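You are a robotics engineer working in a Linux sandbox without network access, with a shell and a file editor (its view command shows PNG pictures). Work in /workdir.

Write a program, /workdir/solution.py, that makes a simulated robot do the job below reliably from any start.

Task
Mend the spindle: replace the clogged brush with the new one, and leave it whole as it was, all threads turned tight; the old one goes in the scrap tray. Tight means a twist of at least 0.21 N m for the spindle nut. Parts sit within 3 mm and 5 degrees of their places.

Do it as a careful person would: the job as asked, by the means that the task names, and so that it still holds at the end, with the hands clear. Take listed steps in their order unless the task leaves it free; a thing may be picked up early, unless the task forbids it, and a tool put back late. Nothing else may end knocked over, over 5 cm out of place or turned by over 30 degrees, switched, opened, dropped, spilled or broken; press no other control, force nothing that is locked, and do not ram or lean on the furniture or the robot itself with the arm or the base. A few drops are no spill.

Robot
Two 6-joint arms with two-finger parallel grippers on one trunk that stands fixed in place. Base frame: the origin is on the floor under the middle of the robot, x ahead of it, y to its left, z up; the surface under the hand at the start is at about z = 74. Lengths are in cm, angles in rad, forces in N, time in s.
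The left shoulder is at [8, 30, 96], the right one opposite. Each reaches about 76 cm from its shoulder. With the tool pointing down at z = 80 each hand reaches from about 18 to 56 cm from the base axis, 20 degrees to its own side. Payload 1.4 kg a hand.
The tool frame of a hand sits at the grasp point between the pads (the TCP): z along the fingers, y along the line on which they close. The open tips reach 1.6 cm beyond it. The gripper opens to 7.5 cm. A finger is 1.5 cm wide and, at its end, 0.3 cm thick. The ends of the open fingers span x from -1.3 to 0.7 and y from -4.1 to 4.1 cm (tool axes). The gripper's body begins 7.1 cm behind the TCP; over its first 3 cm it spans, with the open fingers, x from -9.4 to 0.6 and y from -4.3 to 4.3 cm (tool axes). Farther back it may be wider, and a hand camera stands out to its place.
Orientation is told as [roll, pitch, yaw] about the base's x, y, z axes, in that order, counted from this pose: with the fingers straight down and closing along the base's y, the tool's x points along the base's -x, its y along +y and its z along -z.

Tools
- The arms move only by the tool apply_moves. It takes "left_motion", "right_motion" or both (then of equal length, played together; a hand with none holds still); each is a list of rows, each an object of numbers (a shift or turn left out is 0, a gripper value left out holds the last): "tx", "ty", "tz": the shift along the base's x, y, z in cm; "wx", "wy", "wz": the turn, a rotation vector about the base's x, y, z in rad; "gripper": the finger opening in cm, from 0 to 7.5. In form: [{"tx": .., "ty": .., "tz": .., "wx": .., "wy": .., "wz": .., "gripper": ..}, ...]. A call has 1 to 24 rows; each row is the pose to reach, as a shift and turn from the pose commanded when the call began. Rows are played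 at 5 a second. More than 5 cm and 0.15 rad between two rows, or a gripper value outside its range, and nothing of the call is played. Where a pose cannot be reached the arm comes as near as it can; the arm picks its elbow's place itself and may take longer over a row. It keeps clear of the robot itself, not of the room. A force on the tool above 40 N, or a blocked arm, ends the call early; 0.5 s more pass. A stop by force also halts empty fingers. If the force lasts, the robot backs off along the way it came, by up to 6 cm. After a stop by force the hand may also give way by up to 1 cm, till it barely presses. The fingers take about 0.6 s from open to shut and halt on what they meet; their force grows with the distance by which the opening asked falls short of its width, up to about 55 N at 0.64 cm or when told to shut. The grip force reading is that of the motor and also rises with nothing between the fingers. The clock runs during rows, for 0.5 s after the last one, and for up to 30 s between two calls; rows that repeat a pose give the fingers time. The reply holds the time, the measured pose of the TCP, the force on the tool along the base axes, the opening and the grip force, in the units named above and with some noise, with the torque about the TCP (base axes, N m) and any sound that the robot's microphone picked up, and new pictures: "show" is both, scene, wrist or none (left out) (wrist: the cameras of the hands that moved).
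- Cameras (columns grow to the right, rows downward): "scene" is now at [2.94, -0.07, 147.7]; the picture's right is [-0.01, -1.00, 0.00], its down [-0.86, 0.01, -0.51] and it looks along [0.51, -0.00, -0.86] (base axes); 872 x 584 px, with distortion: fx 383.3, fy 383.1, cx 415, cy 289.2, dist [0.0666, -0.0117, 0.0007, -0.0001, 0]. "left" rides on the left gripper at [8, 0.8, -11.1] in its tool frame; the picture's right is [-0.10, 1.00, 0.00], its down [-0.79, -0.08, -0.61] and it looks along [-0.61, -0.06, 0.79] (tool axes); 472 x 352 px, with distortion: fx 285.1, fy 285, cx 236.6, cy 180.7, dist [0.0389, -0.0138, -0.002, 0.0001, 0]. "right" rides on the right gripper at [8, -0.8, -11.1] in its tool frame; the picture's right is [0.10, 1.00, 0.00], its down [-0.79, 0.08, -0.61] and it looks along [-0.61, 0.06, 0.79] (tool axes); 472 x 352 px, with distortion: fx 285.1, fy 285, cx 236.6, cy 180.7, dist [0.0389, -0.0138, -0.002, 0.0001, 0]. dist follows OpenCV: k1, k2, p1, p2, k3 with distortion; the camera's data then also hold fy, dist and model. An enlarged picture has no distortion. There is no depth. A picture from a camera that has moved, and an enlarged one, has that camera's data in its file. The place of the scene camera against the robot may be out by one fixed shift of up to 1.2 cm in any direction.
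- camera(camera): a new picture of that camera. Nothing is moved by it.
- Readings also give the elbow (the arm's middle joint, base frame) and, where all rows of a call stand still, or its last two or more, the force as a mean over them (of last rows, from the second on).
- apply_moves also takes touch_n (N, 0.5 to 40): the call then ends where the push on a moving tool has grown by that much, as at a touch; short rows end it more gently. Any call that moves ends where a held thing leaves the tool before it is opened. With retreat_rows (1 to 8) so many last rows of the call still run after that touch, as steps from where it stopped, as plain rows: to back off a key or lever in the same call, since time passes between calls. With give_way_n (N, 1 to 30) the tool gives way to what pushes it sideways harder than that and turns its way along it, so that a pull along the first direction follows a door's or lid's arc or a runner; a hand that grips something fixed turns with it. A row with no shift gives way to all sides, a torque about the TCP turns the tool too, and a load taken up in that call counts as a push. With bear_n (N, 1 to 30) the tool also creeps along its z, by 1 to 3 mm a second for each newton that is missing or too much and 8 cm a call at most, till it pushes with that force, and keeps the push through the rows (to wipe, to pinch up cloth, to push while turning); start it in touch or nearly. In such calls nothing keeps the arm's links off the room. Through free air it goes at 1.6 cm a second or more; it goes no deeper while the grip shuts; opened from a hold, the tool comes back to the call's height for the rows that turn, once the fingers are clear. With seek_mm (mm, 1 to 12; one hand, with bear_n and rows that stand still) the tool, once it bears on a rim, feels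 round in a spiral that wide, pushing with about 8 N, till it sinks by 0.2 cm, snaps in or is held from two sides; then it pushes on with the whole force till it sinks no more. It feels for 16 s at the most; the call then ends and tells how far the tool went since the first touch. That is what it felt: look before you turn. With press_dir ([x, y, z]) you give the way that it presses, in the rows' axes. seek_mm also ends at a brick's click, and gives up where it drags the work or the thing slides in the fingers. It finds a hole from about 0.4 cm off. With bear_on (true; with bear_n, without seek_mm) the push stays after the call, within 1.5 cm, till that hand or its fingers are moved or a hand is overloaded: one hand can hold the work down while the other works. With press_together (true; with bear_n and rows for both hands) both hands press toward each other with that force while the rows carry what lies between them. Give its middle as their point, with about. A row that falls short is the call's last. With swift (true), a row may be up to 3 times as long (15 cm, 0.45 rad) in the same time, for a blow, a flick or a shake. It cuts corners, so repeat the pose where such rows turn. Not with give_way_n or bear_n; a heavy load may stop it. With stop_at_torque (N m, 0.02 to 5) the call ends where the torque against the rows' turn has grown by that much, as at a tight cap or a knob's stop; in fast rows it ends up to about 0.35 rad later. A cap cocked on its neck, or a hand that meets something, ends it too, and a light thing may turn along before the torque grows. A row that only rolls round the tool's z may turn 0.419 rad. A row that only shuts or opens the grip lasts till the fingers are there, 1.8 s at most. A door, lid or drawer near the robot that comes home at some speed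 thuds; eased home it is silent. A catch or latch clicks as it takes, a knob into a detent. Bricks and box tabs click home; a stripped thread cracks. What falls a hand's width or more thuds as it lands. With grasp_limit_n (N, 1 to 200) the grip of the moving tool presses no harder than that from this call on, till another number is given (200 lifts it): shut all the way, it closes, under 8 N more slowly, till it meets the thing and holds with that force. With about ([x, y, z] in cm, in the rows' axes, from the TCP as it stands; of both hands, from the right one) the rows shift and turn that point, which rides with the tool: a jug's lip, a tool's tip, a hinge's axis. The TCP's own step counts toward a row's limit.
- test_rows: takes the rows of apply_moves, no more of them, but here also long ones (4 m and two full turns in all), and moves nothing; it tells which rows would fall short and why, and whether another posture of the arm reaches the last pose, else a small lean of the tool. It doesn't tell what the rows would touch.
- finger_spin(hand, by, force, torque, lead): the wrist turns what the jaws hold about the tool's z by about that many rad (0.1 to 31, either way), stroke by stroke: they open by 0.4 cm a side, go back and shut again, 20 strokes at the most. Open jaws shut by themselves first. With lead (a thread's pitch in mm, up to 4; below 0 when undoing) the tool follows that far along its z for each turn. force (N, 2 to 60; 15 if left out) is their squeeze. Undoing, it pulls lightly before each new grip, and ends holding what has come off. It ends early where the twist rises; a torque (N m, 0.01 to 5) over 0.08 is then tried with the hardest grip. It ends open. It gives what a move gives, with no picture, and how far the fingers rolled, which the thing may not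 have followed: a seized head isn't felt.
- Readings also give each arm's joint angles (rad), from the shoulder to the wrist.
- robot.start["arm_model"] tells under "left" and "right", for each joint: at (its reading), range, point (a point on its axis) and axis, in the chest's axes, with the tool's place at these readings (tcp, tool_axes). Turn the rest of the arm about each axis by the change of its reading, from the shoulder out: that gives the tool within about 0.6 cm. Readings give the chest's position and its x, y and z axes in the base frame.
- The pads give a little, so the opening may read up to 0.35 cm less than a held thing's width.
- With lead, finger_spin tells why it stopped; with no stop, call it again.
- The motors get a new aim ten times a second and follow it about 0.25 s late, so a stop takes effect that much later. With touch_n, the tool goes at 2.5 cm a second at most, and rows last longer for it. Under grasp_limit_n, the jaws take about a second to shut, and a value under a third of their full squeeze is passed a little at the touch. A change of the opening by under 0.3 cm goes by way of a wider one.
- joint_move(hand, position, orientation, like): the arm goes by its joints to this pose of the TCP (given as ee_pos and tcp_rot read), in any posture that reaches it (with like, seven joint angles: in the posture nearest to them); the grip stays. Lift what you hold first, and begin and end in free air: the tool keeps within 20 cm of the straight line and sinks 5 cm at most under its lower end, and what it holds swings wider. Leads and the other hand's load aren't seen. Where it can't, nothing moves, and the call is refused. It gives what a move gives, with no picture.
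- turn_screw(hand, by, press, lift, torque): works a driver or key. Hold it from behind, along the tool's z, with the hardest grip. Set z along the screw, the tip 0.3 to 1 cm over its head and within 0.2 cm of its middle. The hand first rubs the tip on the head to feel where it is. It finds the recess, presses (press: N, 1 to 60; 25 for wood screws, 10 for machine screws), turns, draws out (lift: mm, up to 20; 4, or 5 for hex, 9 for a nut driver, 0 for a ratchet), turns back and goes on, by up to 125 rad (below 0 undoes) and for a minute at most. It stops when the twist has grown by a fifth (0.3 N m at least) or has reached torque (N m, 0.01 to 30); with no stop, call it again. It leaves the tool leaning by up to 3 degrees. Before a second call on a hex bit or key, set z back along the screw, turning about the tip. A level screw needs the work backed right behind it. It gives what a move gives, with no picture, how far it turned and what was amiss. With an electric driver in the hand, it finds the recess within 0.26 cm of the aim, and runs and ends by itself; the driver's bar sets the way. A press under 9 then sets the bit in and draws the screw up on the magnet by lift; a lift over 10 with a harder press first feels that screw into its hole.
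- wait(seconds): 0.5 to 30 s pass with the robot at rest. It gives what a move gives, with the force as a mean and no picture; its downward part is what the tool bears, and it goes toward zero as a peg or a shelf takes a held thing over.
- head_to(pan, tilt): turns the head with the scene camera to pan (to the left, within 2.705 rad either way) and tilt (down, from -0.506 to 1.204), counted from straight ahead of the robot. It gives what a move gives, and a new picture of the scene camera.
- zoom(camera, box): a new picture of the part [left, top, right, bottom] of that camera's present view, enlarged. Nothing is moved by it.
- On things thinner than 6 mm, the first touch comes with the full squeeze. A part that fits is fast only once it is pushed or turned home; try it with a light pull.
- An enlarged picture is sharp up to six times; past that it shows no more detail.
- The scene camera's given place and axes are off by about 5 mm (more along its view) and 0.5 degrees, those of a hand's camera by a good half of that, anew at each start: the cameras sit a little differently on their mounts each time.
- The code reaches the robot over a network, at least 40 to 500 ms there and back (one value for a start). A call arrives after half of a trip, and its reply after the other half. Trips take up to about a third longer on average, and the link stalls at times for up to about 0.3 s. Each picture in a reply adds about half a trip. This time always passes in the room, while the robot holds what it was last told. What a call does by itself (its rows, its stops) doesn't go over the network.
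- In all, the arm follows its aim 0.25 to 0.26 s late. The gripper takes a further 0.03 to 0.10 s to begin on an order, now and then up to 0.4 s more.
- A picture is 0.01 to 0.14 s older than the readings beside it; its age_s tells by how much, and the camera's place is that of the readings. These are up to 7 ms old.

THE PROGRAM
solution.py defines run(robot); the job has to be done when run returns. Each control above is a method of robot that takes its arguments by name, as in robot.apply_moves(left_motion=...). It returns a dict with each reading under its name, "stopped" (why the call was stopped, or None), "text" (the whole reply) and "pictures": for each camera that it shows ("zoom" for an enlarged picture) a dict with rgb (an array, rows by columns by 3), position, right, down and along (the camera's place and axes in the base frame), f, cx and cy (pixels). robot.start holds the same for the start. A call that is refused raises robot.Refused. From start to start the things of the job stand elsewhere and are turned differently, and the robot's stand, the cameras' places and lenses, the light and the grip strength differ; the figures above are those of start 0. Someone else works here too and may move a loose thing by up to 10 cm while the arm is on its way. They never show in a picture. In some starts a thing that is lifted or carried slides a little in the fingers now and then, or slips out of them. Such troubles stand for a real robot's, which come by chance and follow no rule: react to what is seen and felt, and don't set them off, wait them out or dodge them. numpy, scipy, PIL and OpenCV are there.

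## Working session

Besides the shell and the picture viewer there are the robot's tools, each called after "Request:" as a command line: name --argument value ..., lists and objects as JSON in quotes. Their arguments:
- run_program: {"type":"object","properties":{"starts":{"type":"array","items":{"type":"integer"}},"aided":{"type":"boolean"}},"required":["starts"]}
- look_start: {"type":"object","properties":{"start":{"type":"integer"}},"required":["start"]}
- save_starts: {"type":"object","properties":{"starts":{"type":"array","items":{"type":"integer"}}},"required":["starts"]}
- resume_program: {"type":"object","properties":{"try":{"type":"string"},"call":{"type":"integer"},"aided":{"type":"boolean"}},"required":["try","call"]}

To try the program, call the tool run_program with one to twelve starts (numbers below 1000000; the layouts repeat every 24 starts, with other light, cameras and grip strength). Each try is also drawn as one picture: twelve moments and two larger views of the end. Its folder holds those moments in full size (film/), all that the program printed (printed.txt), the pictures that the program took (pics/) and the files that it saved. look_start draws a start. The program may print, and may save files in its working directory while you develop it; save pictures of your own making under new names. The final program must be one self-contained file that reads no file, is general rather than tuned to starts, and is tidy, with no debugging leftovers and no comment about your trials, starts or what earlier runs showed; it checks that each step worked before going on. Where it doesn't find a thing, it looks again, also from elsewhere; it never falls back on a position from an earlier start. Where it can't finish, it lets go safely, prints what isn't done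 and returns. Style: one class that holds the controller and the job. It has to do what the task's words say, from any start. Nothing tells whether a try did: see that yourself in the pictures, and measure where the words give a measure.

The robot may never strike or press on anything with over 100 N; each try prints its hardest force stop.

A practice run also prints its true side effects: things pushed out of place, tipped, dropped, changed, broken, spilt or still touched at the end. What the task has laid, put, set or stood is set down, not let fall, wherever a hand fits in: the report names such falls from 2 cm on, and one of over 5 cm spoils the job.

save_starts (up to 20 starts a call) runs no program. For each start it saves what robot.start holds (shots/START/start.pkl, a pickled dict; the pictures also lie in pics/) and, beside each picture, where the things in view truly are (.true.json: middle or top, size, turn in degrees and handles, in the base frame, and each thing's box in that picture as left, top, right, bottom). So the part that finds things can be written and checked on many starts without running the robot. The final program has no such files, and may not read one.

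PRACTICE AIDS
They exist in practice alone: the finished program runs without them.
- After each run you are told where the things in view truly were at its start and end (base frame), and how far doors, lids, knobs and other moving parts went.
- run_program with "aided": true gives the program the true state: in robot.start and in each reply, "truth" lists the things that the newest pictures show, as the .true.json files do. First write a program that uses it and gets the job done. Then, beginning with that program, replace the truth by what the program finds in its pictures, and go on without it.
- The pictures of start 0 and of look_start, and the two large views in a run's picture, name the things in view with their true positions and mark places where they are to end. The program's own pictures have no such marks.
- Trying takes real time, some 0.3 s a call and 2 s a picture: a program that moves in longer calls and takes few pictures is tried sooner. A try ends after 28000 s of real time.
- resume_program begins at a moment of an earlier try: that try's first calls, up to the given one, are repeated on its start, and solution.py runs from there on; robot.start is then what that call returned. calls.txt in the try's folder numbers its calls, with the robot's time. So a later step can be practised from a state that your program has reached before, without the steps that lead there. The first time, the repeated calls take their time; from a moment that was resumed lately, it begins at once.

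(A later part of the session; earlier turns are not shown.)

```bash
cd /workdir && cat src/h_steps.py
```

```text
    # ------------------------------------------------------------------------ planning

    def site(self, thing, place, frame=None):
        """A part's pose at a place, and how far it has to rise from there to be clear, even if it slides a little."""
        if place == "spindle":
            level, clear = thing.seat + thing.rise, SHAFT_TIP + 0.8 + 0.3 * thing.height
            return SimpleNamespace(place=place, pose=pose(self.shaft_point(level)), rise=clear - level)
        return SimpleNamespace(place=place, pose=pose(self.ground(self.tray[:3, 3])) if frame is None else frame,
                               rise=4.8)

    def site_of(self, thing):
        return self.site(thing, thing.place, thing.pose)

    def strain(self, arm, thing, site, tools, opening, width):
        """Cost of tool poses, one for each of ASIDES, to which the open hand comes down to shut on a part."""
        column = np.array([shifted(tools, UP * share * site.rise) for share in (0, 0.5, 1)])
        balls = hand_balls(*np.linspace(width, opening, 3))
        slack, gaps = self.slack(arm, column).min(0), self.gaps(column, balls, thing).min(0)
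        cost = ASIDES ** 2 + 2 * (np.maximum(0, 1.6 - gaps) ** 2).sum(-1)
        cost += 15 * np.maximum(0, 0.15 - slack) + 200 * np.maximum(0, 0.08 - slack)
        scraping = self.headroom(tools, balls[balls[:, 2] < -3]) < 0.3
        return np.where((slack < 0) | (gaps.min(-1) < 0) | scraping, np.inf, cost)

    def holds(self, thing, site, usual=False):
        """The ways in which a hand can take a part at a site, cheapest first.
        Unless only the usual ones are asked for, it may tilt far, open less and reach less deep."""
        middle, axis = middle_of(thing, site.pose), site.pose[:3, 2]
        shallow = thing.depth - min(0.8, thing.height / 2) * abs(axis[2])
        narrow = thing.width + 1.2
        styles = [(thing.opening, thing.depth, 0), (narrow, thing.depth, 4), (narrow, shallow, 10)]
        usual = usual or site.place == "spindle"
        found = []
        for arm, tilt, (opening, depth, extra) in product(self.arms, USUAL_TILTS if usual else ALL_TILTS,
                                                          styles[:1] if usual else styles):
            headings = self.heading_to(arm, middle) + ASIDES
            along, across, up = (axis @ about(2, headings)).T
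            upright = tilt - np.arctan2(-along, up)
            upright = wrap(upright) if thing.underside else wrap(2 * upright) / 2
            tools = hand_over(middle - UP * depth, headings, tilt)
            cost = self.strain(arm, thing, site, tools, opening, thing.width) + extra + (across / 0.12) ** 2
            cost += tilt_cost(tilt, np.clip(upright, LEAST_TILT, MOST_TILT) - upright) + (not arm.sightings)
            cost[abs(across) > 0.45] = np.inf
            if cost.min() < np.inf:
                tool = tools[cost.argmin()]
                found.append(SimpleNamespace(cost=cost.min(), arm=arm, tool=tool, opening=opening,
                                             grip=centred(thing, inverse(tool) @ site.pose)))
        return sorted(found, key=lambda hold: hold.cost)

    def stance(self, arm, thing, grip, site):
        """The best tool pose in which a hand with this grip has a part at a site, as upright as can be."""
        upright, spot = upright_tilt(grip), site.pose[:3, 3]
        limits = [(LEAST_TILT, MOST_TILT), (-25 * DEG, 35 * DEG)]
        tilts, extra = {float(np.clip(upright, *each)) for each in limits}, 0.0
        if site.place == "spindle":
            tilts = [upright] if -5 * DEG < upright < 34 * DEG else []
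            extra = 2 * max(0.0, abs(upright / DEG - 18) - 8)
        best = SimpleNamespace(cost=np.inf)
        for tilt in tilts:
            tools = resting(thing, spot, self.heading_to(arm, spot) + ASIDES, tilt - upright) @ inverse(grip)
            cost = self.strain(arm, thing, site, tools, thing.opening, thing.width)
            cost += tilt_cost(tilt, tilt - upright) + extra
            if cost.min() < best.cost:
                best = SimpleNamespace(cost=cost.min(), tool=tools[cost.argmin()], tip=tilt - upright)
        return best

    def plan(self, thing, holds, site):
        """Which of these holds serves best to bring a part to a site.  The cost is infinite if none does."""
        best = SimpleNamespace(cost=np.inf, site=site)
        for hold in holds:
            if hold.cost < best.cost:
                cost = hold.cost + self.stance(hold.arm, thing, hold.grip, site).cost
                best = SimpleNamespace(cost=cost, site=site, hold=hold) if cost < best.cost else best
        return best

    def free_spots(self):
        """Spots on the mat with room for a part and the hand: near the spindle, far from the table's edge."""
        mat = cv2.morphologyEx(self.free_mat.astype(np.uint8), cv2.MORPH_CLOSE, np.ones((7, 7)))
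        room = CELL * cv2.distanceTransform(np.pad(mat, 1), cv2.DIST_L2, 5)[1:-1, 1:-1]
        for each in self.loose():
            room = np.minimum(room, distance_from(middle_of(each, each.pose)) - each.width / 2)
        spots = np.dstack([MAP_X, MAP_Y, 0 * MAP_X + TABLE, room])[::8, ::8].reshape(-1, 4)
        spots = spots[spots[:, 3] > 3.5]
        away = spots[:, :3] - self.spindle[:3, 3]
        cost = 0.25 * np.linalg.norm(away, axis=1) + 0.2 * np.maximum(0, -away[:, 0]) + np.maximum(0, 6 - spots[:, 3])
        return spots[np.argsort(cost), :3]

    def way_station(self, thing, holds):
        """A plan that takes a part to a free spot; if it can be, to one from which it can go on to its goal."""
        holds = [hold for arm in self.arms for hold in [each for each in holds if each.arm is arm][:4]]
        plans, good = [], 0
        for rank, spot in enumerate(self.free_spots()):
            plan = self.plan(thing, holds, self.site(thing, "table", pose(spot)))
            if plan.cost < np.inf:
                onward = self.plan(thing, self.holds(thing, plan.site, usual=True), self.site(thing, thing.goal)).cost
                plan.cost += min(onward, 60) + 0.15 * rank
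                plans.append(plan)
                good += onward < np.inf
            if good == 10 or len(plans) == 150:
                break
        return min(plans, key=lambda plan: plan.cost, default=SimpleNamespace(cost=np.inf))

    def pinches(self, thing, site):
        """The ways in which a hand can take a lying part by its ends."""
        middle, opening = middle_of(thing, site.pose), thing.height + 2
        for arm, tilt in product(self.arms, ALL_TILTS):
            headings = self.heading_to(arm, middle) + ASIDES
            along, _, up = (site.pose[:3, 2] @ about(2, headings)).T
            tools, askew = hand_over(middle - UP * thing.depth, headings, tilt), np.hypot(along, up)
            cost = self.strain(arm, thing, site, tools, opening, thing.height) + (askew / 0.12) ** 2
            cost[askew > 0.35] = np.inf
            if cost.min() < np.inf:
                yield SimpleNamespace(cost=cost + tilt_cost(tilt, 0), arm=arm, tools=tools, opening=opening)

    def way_out(self, thing):
        """The best pinch and way by which to draw a lying part to a free spot where a hand can hold it."""
        site, best = self.site_of(thing), SimpleNamespace(cost=np.inf)
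        middle, pinches = middle_of(thing, site.pose), list(self.pinches(thing, site))
        pulls = sorted(self.free_spots() - self.ground(middle), key=np.linalg.norm)[:80:2]
        for rise, pull in product((0.6, site.rise), pulls) if pinches else ():
            lift, length = UP * rise, rise + np.linalg.norm(pull)
            swept = np.array([np.r_[middle + lift + share * pull, thing.width / 2] for share in np.linspace(0.2, 1, 9)])
            if length > best.cost / 2 or self.gaps(np.eye(4), swept, thing).min() < 0:
                continue
            onward = self.holds(thing, self.site(thing, "table", shifted(site.pose, pull)))
            for each in pinches if onward else ():
                strains = [self.strain(each.arm, thing, site, shifted(each.tools, shift), each.opening, thing.height)
                           for shift in (lift + pull / 3, lift + pull * 2 / 3, pull)]
                cost = each.cost + np.mean(strains, axis=0) + 2 * length + onward[0].cost
                if cost.min() < best.cost:
                    best = SimpleNamespace(cost=cost.min(), arm=each.arm, tool=each.tools[cost.argmin()],
                                           opening=each.opening, way=[lift, lift + pull, pull])
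        return best

    # ------------------------------------------------------------------------ handling

    def sink(self, arm, tool, what):
        """Go over a pose and straight down to it."""
        over = tool.copy()
        over[2, 3] = self.tool(arm)[2, 3]
        if self.glide(arm, over, tool, pace=1.0, rest=2) or self.tool(arm)[2, 3] - tool[2, 3] > 0.8:
            raise Setback(f"the hand met something on its way down to the {what}")

    def lift(self, arm, thing):
        """With the fingers shut on a part, take it straight up.
        A light part needs a firm grip only while it slides on the shaft."""
        site, on_shaft = self.site_of(thing), thing.place == "spindle"
        arm.held, arm.grip = thing, centred(thing, inverse(self.tool(arm)) @ site.pose)
        thing.place, thing.rise, thing.missed_at = "hand", 0.0, []
        if not on_shaft:
            self.squeeze(arm, CARRYING_GRIP)
        stopped = self.glide(arm, shifted(self.tool(arm), UP * (site.rise + 0.3)), pace=1.0, rest=2)
        if stopped:
            raise Setback(f"the {thing.name} did not come up ({stopped})")
        self.inspect_grip(arm)
        if self.around_shaft(arm):
            self.back_off(arm)
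            self.inspect_grip(arm)
        if on_shaft:
            self.squeeze(arm, CARRYING_GRIP)

    def reach_for(self, thing, hold):
        """Look at a part from close by and bring the fingers around it.  False if it lies otherwise than planned."""
        arm, planned = hold.arm, self.site_of(thing)
        self.ready(arm)
        self.travel(arm, shifted(hold.tool, UP * planned.rise), hold.opening, rest=2)
        expected = middle_of(thing, planned.pose)
        thing.missed_at.append(expected[:2])
        if thing.place == "spindle":
            self.check_on_shaft(arm, thing, thing.rise)
        else:
            self.check_loose(arm, thing, expected)
        site = self.site_of(thing)
        shift = middle_of(thing, site.pose) - expected
        if np.linalg.norm(shift) > 1.2 or abs(site.pose[:3, 2] @ planned.pose[:3, 2]) < np.cos(20 * DEG):
            return False
        self.sink(arm, shifted(hold.tool, shift), thing.name)
        return True

    def draw_out(self, thing):
        """Draw a part that has rolled up against something out into the open."""
        pinch = self.way_out(thing)
        if pinch.cost == np.inf:
            raise Setback(f"no hand can get at the {thing.name}")
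        if not self.reach_for(thing, pinch):
            return
        arm = pinch.arm
        self.shut_hand(arm, thing, CARRYING_GRIP, thing.height)
        if self.glide(arm, *[shifted(self.tool(arm), shift) for shift in pinch.way], pace=0.8, rest=2):
            raise Setback(f"the {thing.name} did not come along")
        self.open_hand(arm, pinch.opening)
        self.back_off(arm)
        self.check_loose(arm, thing, middle_of(thing, thing.pose) + pinch.way[-1])

    def hover(self, arm, site):
        """Carry the held part to above a site, and give the stance that the hand is to take there."""
        stance = self.stance(arm, arm.held, arm.grip, site)
        if stance.cost == np.inf:
            raise Setback(f"the hand cannot bring the {arm.held.name} to the {site.place}")
        self.travel(arm, shifted(stance.tool, UP * site.rise), rest=2)
        return stance

    def held_pose(self, arm):
        return self.tool(arm) @ arm.grip

    def placing(self, arm, spot, tip=0.0):
        """The tool pose, headed as now, that has the held part rest on a spot."""
        return resting(arm.held, spot, self.hand_heading(arm), tip) @ inverse(arm.grip)

    def let_go(self, arm, opening, rise):
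        """Open the fingers and rise.  Only a look tells where the part is then."""
        thing = arm.held
        thing.place, thing.pose = "lost", self.held_pose(arm)
        self.open_hand(arm, opening)
        if rise:
            self.glide(arm, shifted(self.tool(arm), UP * rise), pace=1.5, rest=2)

    def set_down(self, arm, site, tip, leeway):
        """From above a site, stand the held part there, let go and see that it stands."""
        thing, spot = arm.held, site.pose[:3, 3]
        self.inspect_grip(arm)
        tool = self.placing(arm, spot, tip)
        self.sink(arm, shifted(tool, UP * 0.7), site.place)
        self.glide(arm, shifted(tool, UP * -0.35), pace=0.4, rest=2)
        self.let_go(arm, thing.width + leeway, site.rise)
        self.check_loose(arm, thing, spot)

    def put_aside(self, arm):
        """Stand the held part on a free spot of the mat."""
        thing = arm.held
        for _ in range(3):
            plan = self.way_station(thing, [SimpleNamespace(cost=0.0, arm=arm, grip=arm.grip)])
            if plan.cost == np.inf:
                break
            spot = plan.site.pose[:3, 3]
            stance = self.hover(arm, plan.site)
            self.free_mat &= distance_from(spot) > 3
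            if self.mat_is_bare(arm, spot):
                return self.set_down(arm, plan.site, stance.tip, 1.6)
        raise Setback(f"there is no free spot within reach for the {thing.name}")

    def put_in_tray(self, arm):
        """Look at the tray from a little short of it, then stand the held part in its middle."""
        site = self.site(arm.held, "tray")
        stance = self.stance(arm, arm.held, arm.grip, site)
        for back in (7, 5, 3, 0) if stance.cost < np.inf else ():
            lookout = shifted(stance.tool, about(2, heading_of(stance.tool)) @ [-back, 0, site.rise + 2])
            if self.slack(arm, lookout) > 0.03 and self.gaps(lookout, self.riders(arm, None)).min() > 1.5:
                self.travel(arm, lookout, rest=2)
                break
        self.inspect_grip(arm)
        looks = partial(self.view_past_load, arm), self.head_view
        if not any(self.see_tray(look(self.tray[:3, 3], 34), self.tray) for look in looks):
            raise Setback("the scrap tray is not where it was")
        site = self.site(arm.held, "tray")
        self.set_down(arm, site, self.hover(arm, site).tip, 1.0)

    def try_shaft(self, arm, aside):
        """Line the held part's bore up with the shaft's tip and lower it.  True if it went on."""
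        if not self.inspect_grip(arm):
            raise Setback(f"the {arm.held.name} does not lie in the fingers as it should")
        seen = self.sight_spindle(arm, self.view_past_load(arm, self.shaft_point(12), 20))
        if seen is None:
            raise Setback("the hand's camera did not find the spindle")
        tip = carry(seen.now, [0, 0, SHAFT_TIP])
        target = tip + about(2, self.hand_heading(arm)) @ aside
        self.glide(arm, self.placing(arm, target + UP * 0.55), pace=0.5, rest=2)
        for _ in range(4):
            miss = target - self.held_pose(arm)[:3, 3]
            if np.linalg.norm(miss[:2]) < 0.07:
                break
            self.nudge(arm, np.r_[0.8 * miss[:2], 0.3 * (miss[2] + 0.4)])
        self.nudge(arm, UP * (tip[2] - 1.0 - (true_pose(arm, arm.aim) @ arm.grip)[2, 3]), pace=0.3)
        self.inspect_grip(arm)
        if tip[2] - self.held_pose(arm)[2, 3] > 0.45:
            return True
        self.glide(arm, self.placing(arm, np.r_[self.held_pose(arm)[:2, 3], tip[2] + 1.3]), pace=0.6, rest=2)
        return False

    def slide_on(self, arm):
        """Put the held part onto the shaft and slide it down as far as it goes."""
        thing = arm.held
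        self.hover(arm, self.site(thing, "spindle"))
        self.squeeze(arm, FULL_GRIP)
        asides = [(0, 0, 0), (0, 0, 0), (-0.17, 0, 0), (0.17, 0, 0), (0, 0.17, 0), (0, -0.17, 0)]
        if not any(self.try_shaft(arm, aside) for aside in asides):
            raise Setback(f"the {thing.name} did not go onto the shaft")
        rest = self.shaft_point(thing.seat + (THREAD_LENGTH if thing is self.nut else 0))
        for press in (0.35, 1.0):
            self.glide(arm, self.placing(arm, rest - UP * press), pace=0.6, rest=2)
            if self.held_pose(arm)[2, 3] - rest[2] < 0.45:
                return
        raise Setback(f"the {thing.name} stuck on the shaft")

    def mount(self, arm):
        """Put the held part on the spindle; the nut is run down and tightened too."""
        thing = arm.held
        self.slide_on(arm)
        self.let_go(arm, thing.opening, 0 if thing is self.nut else self.site(thing, "spindle").rise)
        self.check_on_shaft(arm, thing, THREAD_LENGTH if thing is self.nut else 0.0)
        if thing is self.nut:
            self.screw_down(arm, self.sweep([arm]))

    # ------------------------------------------------------------------------ the nut

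    def nut_pose(self, rise, heading, tilt):
        level = self.nut.seat + self.nut.height / 2 - self.nut.depth
        return hand_over(self.shaft_point(level) + np.multiply.outer(rise, UP), heading, tilt)

    def sweep(self, arms):
        """The arm, tilt and range of headings with which the nut can be turned farthest."""
        aside, best = np.arange(-80, 81, 5) * DEG, None
        for arm, tilt in product(arms, USUAL_TILTS[:4]):
            ahead = self.heading_to(arm, self.spindle[:3, 3])
            tools = np.array([self.nut_pose(rise, ahead + aside, tilt) for rise in (0.0, THREAD_LENGTH + 0.5)])
            gaps = self.gaps(tools, hand_balls(4.2), self.nut)[..., 1:]
            fine = ((self.slack(arm, tools) > 0.05) & (gaps.min(-1) > 1)).all(0)
            runs = np.split(np.arange(len(aside)), np.flatnonzero(~fine))
            run = max((each[fine[each]] for each in runs), key=len)
            merit = len(run) - 15 * tilt
            if len(run) > 6 and (best is None or merit > best.merit):
                low, high = ahead + aside[run[[0, -1]]]
                best = SimpleNamespace(merit=merit, arm=arm, tilt=tilt, low=low, high=high, middle=(low + high) / 2,
                                       lead=PITCH * (high - low) / (2 * np.pi))
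        if best is None:
            raise Setback("the hand has no room to turn the nut")
        return best

    def swing(self, arm, start, end, rises, tilt, pace, **options):
        """Turn the hand about the shaft from one heading to another, from one rise of the nut to another."""
        shares = eased(abs(end - start) / pace)
        tools = self.nut_pose(rises[0] + shares * (rises[1] - rises[0]), start + shares * (end - start), tilt)
        rows = list(reading_for(arm, tools))
        return self.play(arm, rows + rows[-1:], swift=pace > 0.14, **options)

    def regrip(self, arm, heading, rise, tilt, force):
        """Let go of the nut, swing round to a heading and take hold again."""
        self.open_hand(arm, self.nut.width + 1.4)
        now = heading + wrap(self.hand_heading(arm) - heading)
        if self.swing(arm, now, heading, (rise, rise), tilt, 0.33):
            raise Setback("the hand met something at the nut")
        self.shut_hand(arm, self.nut, force)

    def go_to_nut(self, arm):
        """Bring the open fingers around the nut on the shaft, and give the sweep with which they turn it."""
        self.ready(arm)
        sweep, nut = self.sweep([arm]), self.nut
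        self.travel(arm, self.nut_pose(2.6, sweep.middle, sweep.tilt), nut.opening, rest=2)
        self.check_on_shaft(arm, nut, nut.rise)
        self.sink(arm, self.nut_pose(nut.rise, sweep.middle, sweep.tilt), nut.name)
        return sweep

    def unscrew(self, arm):
        """Turn the nut off its thread and lift it clear of the shaft."""
        sweep, nut = self.go_to_nut(arm), self.nut
        self.tight = False
        for _ in range(6):
            for _ in range(max(1, int(np.ceil((THREAD_LENGTH + 0.02 - nut.rise) / sweep.lead)))):
                self.regrip(arm, sweep.low, nut.rise, sweep.tilt, FULL_GRIP if nut.rise < 0.2 else TURNING_GRIP)
                if self.swing(arm, sweep.low, sweep.high, (nut.rise, nut.rise + sweep.lead), sweep.tilt, 0.28):
                    raise Setback("the hand was stopped while it turned the nut")
                nut.rise = min(nut.rise + sweep.lead, THREAD_LENGTH)
            self.regrip(arm, sweep.middle, nut.rise, sweep.tilt, FULL_GRIP)
            before = self.tool(arm)[2, 3]
            self.nudge(arm, UP * 0.9, pace=0.3)
            gain = self.tool(arm)[2, 3] - before
            if gain > 0.4:
                nut.rise += gain
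                return self.lift(arm, nut)
            self.nudge(arm, UP * -0.9, pace=0.3)
            self.open_hand(arm, nut.opening)
            self.check_on_shaft(arm, nut, nut.rise)
        raise Setback("the nut did not come off")

    def run_down(self, arm, sweep):
        """With the open fingers around the nut, turn it down its thread.  True once it meets the flange."""
        nut = self.nut
        for stroke in range(int(2.5 * THREAD_LENGTH / sweep.lead) + 4):
            self.regrip(arm, sweep.high, nut.rise, sweep.tilt, TURNING_GRIP)
            low = nut.rise - (0.3 if nut.rise > THREAD_LENGTH - 0.15 else 0.0)
            stopped = self.swing(arm, sweep.high, sweep.low, (low, low - sweep.lead), sweep.tilt, 0.28,
                                 stop_at_torque=0.2)
            resisted = stopped or self.twist_felt(arm) > 0.22
            nut.rise = max(0.0, nut.rise - sweep.lead)
            if resisted or stroke % 4 == 3:
                self.open_hand(arm, nut.opening)
                self.check_on_shaft(arm, nut, nut.rise)
                if resisted and nut.rise < 0.1:
                    return True
        return False

    def screw_down(self, arm, sweep):
        """Run the nut down and tighten it.  If it does not run down, take it off for a new start."""
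        nut = self.nut
        if not self.run_down(arm, sweep):
            self.open_hand(arm, nut.opening)
            self.back_off(arm)
            self.unscrew(arm)
            raise Setback("the nut did not run down")
        heading, most = sweep.middle + 0.3, 0.0
        self.regrip(arm, heading, 0.0, sweep.tilt, FULL_GRIP)
        for _ in range(20):
            self.swing(arm, heading, heading - 0.04, (0, 0), sweep.tilt, 0.05)
            heading -= 0.04
            most = max(most, self.twist_felt(arm))
            if most > TIGHTEN_TO:
                break
        self.tight = most > TIGHT_ENOUGH
        print(f"The nut took a twist of {most:.2f} N m.")
        self.open_hand(arm, nut.opening)
        self.back_off(arm)
        self.check_on_shaft(arm, nut, 0.0)
        if not self.tight:
            raise Setback("the nut did not get tight")

    # ------------------------------------------------------------------------ the steps

    def move(self, thing, home):
        """Pick a part up and bring it to its goal, if it is to go home and one hand can do that; else to the mat."""
        holds = self.holds(thing, self.site_of(thing))
        plan = self.plan(thing, holds if home else [], self.site(thing, thing.goal))
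        if plan.cost > 20:
            by_the_mat = self.way_station(thing, holds)
            plan = by_the_mat if by_the_mat.cost + 8 < plan.cost else plan
        if plan.cost == np.inf:
            return self.draw_out(thing)
        arm = plan.hold.arm
        if thing is self.nut and thing.place == "spindle":
            self.unscrew(arm)
        elif self.reach_for(thing, plan.hold):
            self.shut_hand(arm, thing, FULL_GRIP)
            self.lift(arm, thing)
        else:
            return
        {"table": self.put_aside, "tray": self.put_in_tray, "spindle": self.mount}[plan.site.place](arm)

    def fasten(self):
        arm = self.sweep(self.arms).arm
        self.screw_down(arm, self.go_to_nut(arm))

    def next_step(self):
        """What has to be done next, going by where the parts are; None if the job is done."""
        stack = sorted((each for each in self.parts if each.place == "spindle"), key=lambda each: each.seat)
        wanted = [self.new, self.flange, self.nut]
        for thing in wanted:
            if thing.place == "tray":
                return partial(self.move, thing, False)
        for found, due in zip(stack, wanted):
            if found is not due or (found.rise > 0.25 and found is not self.nut):
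                return partial(self.move, stack[-1], stack[-1] is self.old)
        if self.old.place != "tray":
            return partial(self.move, self.old, True)
        if len(stack) < len(wanted):
            return partial(self.move, wanted[len(stack)], True)
        return None if self.tight else self.fasten

    def free_hands(self):
        """After a setback: get clear of the work, and stand what a hand still holds on the mat."""
        for arm in self.arms if self.spindle is not None else ():
            if arm.held and self.is_empty(arm):
                self.let_go(arm, arm.held.opening, 0)
            elif not arm.held and self.width(arm) < WIDE_OPEN - 1.5:
                self.open_hand(arm, self.width(arm) + 1.2)
            self.back_off(arm)
            if arm.held:
                self.inspect_grip(arm)
                self.put_aside(arm)

    def go_round(self):
        """See where everything is and carry on from there.  True if the look shows that the job is done."""
        self.free_hands()
        self.survey()
        if self.next_step() is None:
            return True
        for _ in range(STEPS):
            step = self.next_step()
            if step is None:
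                return False
            step()
        raise Setback("the parts do not stay where they are put")

    def withdraw(self):
        """Leave the hands empty and clear; a part with no better place is lowered till it touches."""
        with suppress(Setback, self.robot.Refused):
            self.free_hands()
        for arm in self.arms:
            with suppress(Setback, self.robot.Refused):
                if arm.held:
                    self.nudge(arm, UP * -self.lowest(arm), touch_n=12)
                    self.let_go(arm, arm.held.opening, 0)
                    self.back_off(arm)
                self.park(arm)

    def work(self):
        setbacks, done = [], False
        for _ in range(ROUNDS):
            try:
                done = self.go_round()
            except (Setback, self.robot.Refused) as setback:
                setbacks.append(str(setback))
                print(f"Setback: {setback}.")
            if done or (setbacks and setbacks.count(setbacks[-1]) >= RETRIES):
                break
        self.withdraw()
        if done:
            print("The spindle is whole with its new brush, and the clogged one is in the scrap tray.")
            return
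        missing = [f"the {each.name} is not seen at its place ({each.goal})"
                   for each in self.parts if each.place != each.goal]
        print("Not done: " + "; ".join(missing + ["the nut is not known to be tight"] * (not self.tight)) + ".")
```

```bash
cd /workdir && cat src/a_geometry.py src/b_shapes.py src/e_survey.py
```

```text
"""Replace the clogged brush of the deflashing spindle.

The head camera finds the things on the mat.  The hand camera then fits edge models of the
spindle and its parts; these fits correct the arm's readings and tell how a part lies in the
fingers.  Lengths are in cm, angles in rad, poses are 4 x 4 matrices in the base frame.
"""
from contextlib import suppress
from functools import partial
from itertools import product
from types import SimpleNamespace

import cv2
import numpy as np
from scipy.linalg import block_diag
from scipy.ndimage import gaussian_filter1d
from scipy.sparse import coo_matrix
from scipy.sparse.csgraph import dijkstra
from scipy.spatial.transform import Rotation

TABLE = 74.0
UP = np.array([0.0, 0.0, 1.0])
FINGERS_DOWN = np.diag([-1.0, 1.0, -1.0])
DEG = np.pi / 180


# ---------------------------------------------------------------------------- geometry

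def rotation(vector):
    vector = np.array(vector, float)
    return Rotation.from_rotvec(vector.reshape(-1, 3)).as_matrix().reshape(vector.shape + (3,))


def rotation_vector(matrix):
    return Rotation.from_matrix(matrix).as_rotvec()


def about(axis, angle):
    """Rotation matrices about a base axis (0, 1, 2) for one angle or an array of them."""
    angle = np.asarray(angle, float)
    i, j = (axis + 1) % 3, (axis + 2) % 3
    matrix = np.zeros(angle.shape + (3, 3))
    matrix[..., axis, axis] = 1
    matrix[..., i, i] = matrix[..., j, j] = np.cos(angle)
    matrix[..., j, i] = np.sin(angle)
    matrix[..., i, j] = -np.sin(angle)
    return matrix


def pose(position, matrix=np.eye(3)):
    result = np.zeros(np.shape(matrix)[:-2] + (4, 4))
    result[..., :3, :3], result[..., :3, 3], result[..., 3, 3] = matrix, position, 1
    return result


def inverse(frame):
    return np.linalg.inv(frame)


def carry(frame, points):
    """Points given in a frame, told in the frame's parent."""
    return np.asarray(points, float) @ frame[:3, :3].T + frame[:3, 3]


def shifted(frame, shift):
    result = frame.copy()
    result[..., :3, 3] += shift
    return result


def twisted(frame, twist, pivot=None):
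    """Frames shifted by twist[:3] and turned by twist[3:] about the pivot, or their own origin."""
    turn, origin = rotation(twist[..., 3:]), frame[..., :3, 3]
    if pivot is not None:
        origin = pivot + turn @ (origin - pivot)
    return pose(origin + twist[..., :3], turn @ frame[..., :3, :3])


def twist_between(start, end):
    return np.r_[end[:3, 3] - start[:3, 3], rotation_vector(end[:3, :3] @ start[:3, :3].T)]


def spread(shift, turn):
    """Covariance of a twist from its standard deviations along and about the three axes."""
    return np.diag(np.r_[np.ones(3) * shift, np.ones(3) * turn] ** 2)


def wrap(angle):
    return (angle + np.pi) % (2 * np.pi) - np.pi


# ---------------------------------------------------------------------------- shapes
# A shape stands on z = 0 around its z axis.  solids (z0, z1, r0, r1) hide what lies behind
# them; rings (z, r, x, y), the outlines of walls (z0, z1, r) and plate edges are tracked.
# A face (z, r0, r1) is a flat ring on top that has to look plain.

def shape(solids=(), rings=(), walls=(), plate=None, face=None):
    rings = [tuple(ring) + (0.0, 0.0)[len(ring) - 2:] for ring in rings]
    return SimpleNamespace(solids=list(solids), rings=rings, walls=list(walls), plate=plate, face=face)


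def stacked(base, parts):
    """The base shape with the given parts on its shaft."""
    whole = shape(base.solids, base.rings, base.walls, base.plate)
    for part in parts:
        up = part.seat + part.rise
        whole.solids += [(a + up, b + up, r0, r1) for a, b, r0, r1 in part.shape.solids]
        whole.rings += [(z + up, r, x, y) for z, r, x, y in part.shape.rings]
        whole.walls += [(a + up, b + up, r) for a, b, r in part.shape.walls]
    return whole


SHAFT_TIP = 16.0
BOLTS = [(x, y) for x in (-4.0, 4.0) for y in (-5.0, 5.0)]
SPINDLE = shape(
    solids=[(0, 6.16, 4.0, 4.0), (6.16, 6.76, 4.0, 3.6), (6.76, 7.3, 3.6, 1.4), (7.3, 8.4, 1.4, 1.4),
            (8.4, 9.2, 2.0, 2.0), (9.2, 13.8, 0.6, 0.6), (13.8, SHAFT_TIP, 0.4, 0.38)],
    rings=[(6.16, 4.0), (8.39, 1.995), (9.16, 1.995), (13.79, 0.6), (SHAFT_TIP, 0.28)]
    + [(1.53, r, x, y) for x, y in BOLTS for r in (0.59, 0.22)],
    walls=[(1.5, 6.1, 4.0), (9.4, 13.7, 0.6), (14.3, 15.7, 0.38)],
    plate=(5.11, 6.19, 0.2, 1.04))
NUT_SHAPE = shape([(0, 0.45, 1.18, 1.2), (0.45, 1.6, 1.39, 1.35)], [(1.6, 1.34), (1.6, 0.53), (0.47, 1.39)],
                  [(0.6, 1.45, 1.41)], face=(1.6, 0.75, 1.1))
NUT_UNDERSIDE = shape([(0, 1.2, 1.38, 1.38), (1.2, 1.6, 1.19, 1.16)],
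                      [(1.6, 1.15), (1.6, 0.5), (1.2, 1.375), (0.03, 1.38)], [(0.15, 1.0, 1.4)], face=(1.6, 0.72, 0.92))
ON_COLLAR = 62 * DEG  # the nut can also rest tipped by this angle, on the rims of its body and collar
FLANGE_SHAPE = shape([(0, 1.1, 2.1, 2.08)], [(1.06, 2.09), (1.1, 0.735), (1.0, 0.635), (0.05, 2.09)],
                     [(0.2, 0.9, 2.1)], face=(1.1, 1.0, 1.8))
BRUSH_SHAPE = shape([(0.3, 3.7, 2.68, 2.68), (0, 4.0, 1.5, 1.48)], [(3.955, 1.495), (4.0, 0.735), (3.9, 0.635)],
                    face=(4.0, 0.95, 1.22))
TRAY_HALF, TRAY_FLOOR, TRAY_RIM = np.array([6.5, 6.0]), 0.4, 3.2
TRAY_CORNERS = np.array([(x * (TRAY_HALF[0] - cut), y * (TRAY_HALF[1] - 0.5 + cut), z)
                         for x in (-1, 1) for y in (-1, 1) for cut in (0, 0.5) for z in (0, TRAY_RIM)])


# ---------------------------------------------------------------------------- the table from above

CELL = 0.25
STAND_EDGE, STAND_TOP = 16.5, 88.5
LEAFLET_LEAN = 26 * DEG
MAT_MIDDLE = np.array([38.0, 0.0, TABLE])
MAP_Y, MAP_X = np.meshgrid(np.arange(-48, 48, CELL), np.arange(18, 72, CELL))


def distance_from(point):
    """How far each cell of the map is from a point."""
    return np.hypot(MAP_X - point[0], MAP_Y - point[1])


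def table_map(view):
    """A view laid flat on the table: the log tone of each cell, and whether it is seen."""
    pixels = project(view, np.dstack([MAP_X, MAP_Y, 0 * MAP_X + TABLE]))
    return log_tone(sample(view.rgb, pixels), 0.8), in_sight(view, pixels)


def mat_tone(view, cells):
    """The mat's tone in a view, from cells of the map of which many show it."""
    tone, seen = table_map(view)
    tone = tone[cells & seen]
    if len(tone) < 100:
        return None
    warmth = tone[:, 0] - tone[:, 2]
    return np.median(tone[warmth < np.percentile(warmth, 25) + 0.05], axis=0)


def colour_map(view):
    tone, seen = table_map(view)
    masks = {name: mask & seen for name, mask in colours(tone - view.mat).items()}
    return SimpleNamespace(eye=view.pose[:3, 3], tone=tone, seen=seen, masks=masks)


def patches(mask, least):
    """The cells (x, y) of each patch of a mask that is at least so many square cm, largest first."""
    closed = cv2.morphologyEx(mask.astype(np.uint8), cv2.MORPH_CLOSE, np.ones((5, 5)))
    opened = cv2.morphologyEx(closed, cv2.MORPH_OPEN, np.ones((3, 3)))
    count, labels, stats, _ = cv2.connectedComponentsWithStats(opened)
    order = sorted(range(1, count), key=lambda k: -stats[k, 4])
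    return [np.c_[MAP_X[labels == k], MAP_Y[labels == k]] for k in order if stats[k, 4] * CELL ** 2 >= least]


def footing(flat, spot, height):
    """Where a thing stands whose point at this height shows at that spot of the map."""
    eye = flat.eye
    return np.r_[eye[:2] + (spot - eye[:2]) * (1 - height / (eye[2] - TABLE)), TABLE]


def find_leaflet(flat):
    """The leaflet's lower edge as a frame (x pointing behind it) and the half width it may take up."""
    mat, white = flat.masks["mat"], flat.masks["white"]
    edge = np.roll(mat, 3, 0) & ~np.roll(white, 1, 0) & white & (MAP_X > 36)
    cells = np.c_[MAP_X[edge], MAP_Y[edge]]
    best = np.zeros((0, 2)), 0.0
    for yaw in np.arange(-30, 30.1, 1) * DEG:
        local = cells @ about(2, yaw)[:2, :2]
        for depth in np.unique(np.round(local[:, 0] * 2) / 2):
            near = local[abs(local[:, 0] - depth) < 0.4]
            if len(near) > len(best[0]):
                best = near, yaw
    line, yaw = best
    if len(line) * CELL < 12:
        return None
    low, high = np.percentile(line[:, 1], [3, 97])
    middle = about(2, yaw) @ [line[:, 0].mean(), (low + high) / 2, TABLE]
    return SimpleNamespace(pose=pose(middle, about(2, yaw)), half=max(21.0, 42.0 - (high - low) / 2))


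def behind(leaflet, eye, margin):
    """Mask of the map's cells that the leaflet, with its drawings of the parts, may cover,
    less a margin along its lower edge."""
    if leaflet is None:
        return np.zeros(MAP_X.shape, bool)
    local = carry(inverse(leaflet.pose), np.dstack([MAP_X, MAP_Y, 0 * MAP_X + TABLE]))
    eye = carry(inverse(leaflet.pose), eye)
    crossing = local[..., 1] + (eye[1] - local[..., 1]) * local[..., 0] / np.maximum(local[..., 0] - eye[0], 1)
    return (local[..., 0] > 0.4 * margin - 0.3) & (abs(crossing) < leaflet.half + 2)


# ---------------------------------------------------------------------------- loose parts

def resting(thing, spot, heading=0.0, tip=0.0):
    """Poses of a part that rests with its middle over a spot, tipped by an angle along a heading."""
    height = thing.height / 2 * abs(np.cos(tip)) + thing.width / 2 * abs(np.sin(tip))
    return pose(spot + UP * height, about(2, heading) @ about(1, -tip)) @ pose(UP * -thing.height / 2)


def turned_over(thing):
    return pose(UP * thing.height, about(0, np.pi))


def middle_of(thing, frame):
    return carry(frame, UP * thing.height / 2)


def hull_of(thing, frame, margin):
    return cylinder(frame, thing.width / 2 + margin, -margin, thing.height + margin)


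def squared(thing, grip):
    """The same grip, told with the part's y axis on the closing line and, if both of its
    ends are alike, with its top toward the hand."""
    if thing.underside is None and grip[2, 2] > 0:
        grip = grip @ turned_over(thing)
    across = np.cross([0, 1, 0], grip[:3, 2])
    across /= np.linalg.norm(across)
    return pose(grip[:3, 3], np.c_[across, np.cross(grip[:3, 2], across), grip[:3, 2]])


def centred(thing, grip):
    """The grip in which a part ends when the pads close on it."""
    turn = about(1, np.arctan2(grip[0, 2], grip[2, 2]))
    return squared(thing, pose(middle_of(thing, grip) * [1, 0, 1], turn) @ pose(UP * -thing.height / 2))


def upright_tilt(grip):
    """The tilt of the hand at which a part in this grip is upright."""
    return float(np.arctan2(-grip[0, 2], -grip[2, 2]))


def share_seen(view, thing, frame):
    """The mask of a part at this pose as far as a view shows it, and which share of the part that is."""
    hull = hull_of(thing, frame, 0.0)
    seen = silhouette(view, hull) & ~view.covered
    return seen, seen.sum() / cv2.contourArea(cv2.convexHull(project(view, hull).astype(np.float32)))


def shows(view, thing, frame):
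    """Whether a view shows much of a part at this pose, in its own colour; only the new brush is red."""
    seen, share = share_seen(view, thing, frame)
    masks = colours(log_tone(view.rgb, 1.5) - view.mat)
    return (share > 0.35 and masks[thing.colour][seen].mean() > 0.12
            and (masks["red"][seen].mean() > 0.2) == (thing.colour == "red"))


def facing(view, thing, frame):
    """Cosine of the angle by which a part's top is turned away from a camera."""
    toward = view.pose[:3, 3] - middle_of(thing, frame)
    return frame[:3, 2] @ toward / np.linalg.norm(toward)


def ridged(view, thing, frame):
    """Share of the spokes across a part's top that meet an edge, as they do where it is really its underside."""
    radii = np.arange(thing.shape.face[1], thing.width / 2 - 0.15, 0.04)
    pixels = project(view, [cylinder(frame, radius, thing.height, thing.height)[:16] for radius in radii])
    tone = sample(view.tone, pixels)
    crossed = np.linalg.norm(tone[2:] - tone[:-2], axis=2).max(0) > 1.6 * view.faint
    seen = in_sight(view, pixels).all(0)
    return (crossed & seen).sum() / max(1, seen.sum())


def fit_part(view, thing, frame, prior, pivot, trust=0.0):
    """Fit a part by the end that it turns to the camera.  If its ends differ, the picture tells which
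    one that is; the end that the expected pose turns to the camera has a lead of trust in this."""
    over = turned_over(thing)
    if facing(view, thing, frame) < 0:
        frame, trust = frame @ over, -trust
    found = fit_shape(view, thing.shape, frame, prior, pivot)
    found.score = found.support
    if thing.underside:
        found.score += trust - 0.4 * ridged(view, thing, found.pose)
        for start in (frame, found.pose):
            other = fit_shape(view, thing.underside, start, prior, pivot)
            if other.support > max(0.5, found.score):
                found, other.score, other.pose = other, other.support, other.pose @ over
    return found


def recognise(view, thing, spot):
    """The pose of a loose part near a spot, however it lies; None if the view does not show it.
    Edges that are seen only from the side are too easily those of something else."""
    points = np.vstack([cylinder(np.eye(4), radius, low, high) for low, high, radius, _ in thing.shape.solids])
    standing = fit_silhouette(view, thing.colour, points, [resting(thing, spot)])
    lying = fit_silhouette(view, thing.colour, points, resting(thing, spot, np.arange(12) * np.pi / 12, np.pi / 2))
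    guesses = [(resting(thing, spot), spread([0.6, 0.6, 0.15], 0.5 * DEG)),
               (standing.pose, spread([0.3, 0.3, 0.25], 0.5 * DEG)),
               (shifted(standing.pose, UP * 0.5), spread(0.5, 10 * DEG))]
    guesses += [(twisted(lying.pose, np.r_[np.zeros(5), turn * DEG], middle_of(thing, lying.pose)),
                 spread([0.5, 0.5, 0.25], [2 * DEG, 2 * DEG, 10 * DEG])) for turn in (0, -30, 30, -60, 60, 90)]
    if thing.underside:
        guesses += [(resting(thing, np.r_[middle_of(thing, lying.pose)[:2], spot[2] - 0.15], heading, ON_COLLAR),
                     spread([0.5, 0.5, 0.25], [4 * DEG, 4 * DEG, 12 * DEG])) for heading in np.arange(8) * np.pi / 4]
    best, to_beat = None, 0.35
    for frame, prior in guesses:
        found = fit_part(view, thing, frame, prior, middle_of(thing, frame))
        needed = 0.5 if abs(facing(view, thing, found.pose)) > 0.25 else 0.72
        if found.support > needed and found.score > to_beat:
            best, to_beat = found.pose, found.score + 0.04
        if to_beat > 0.74:
            break
    if best is None and thing.underside is None and lying.gain > standing.gain:
        return lying.pose if lying.support > 0.72 and share_seen(view, thing, lying.pose)[1] > 0.8 else None
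    return best
```

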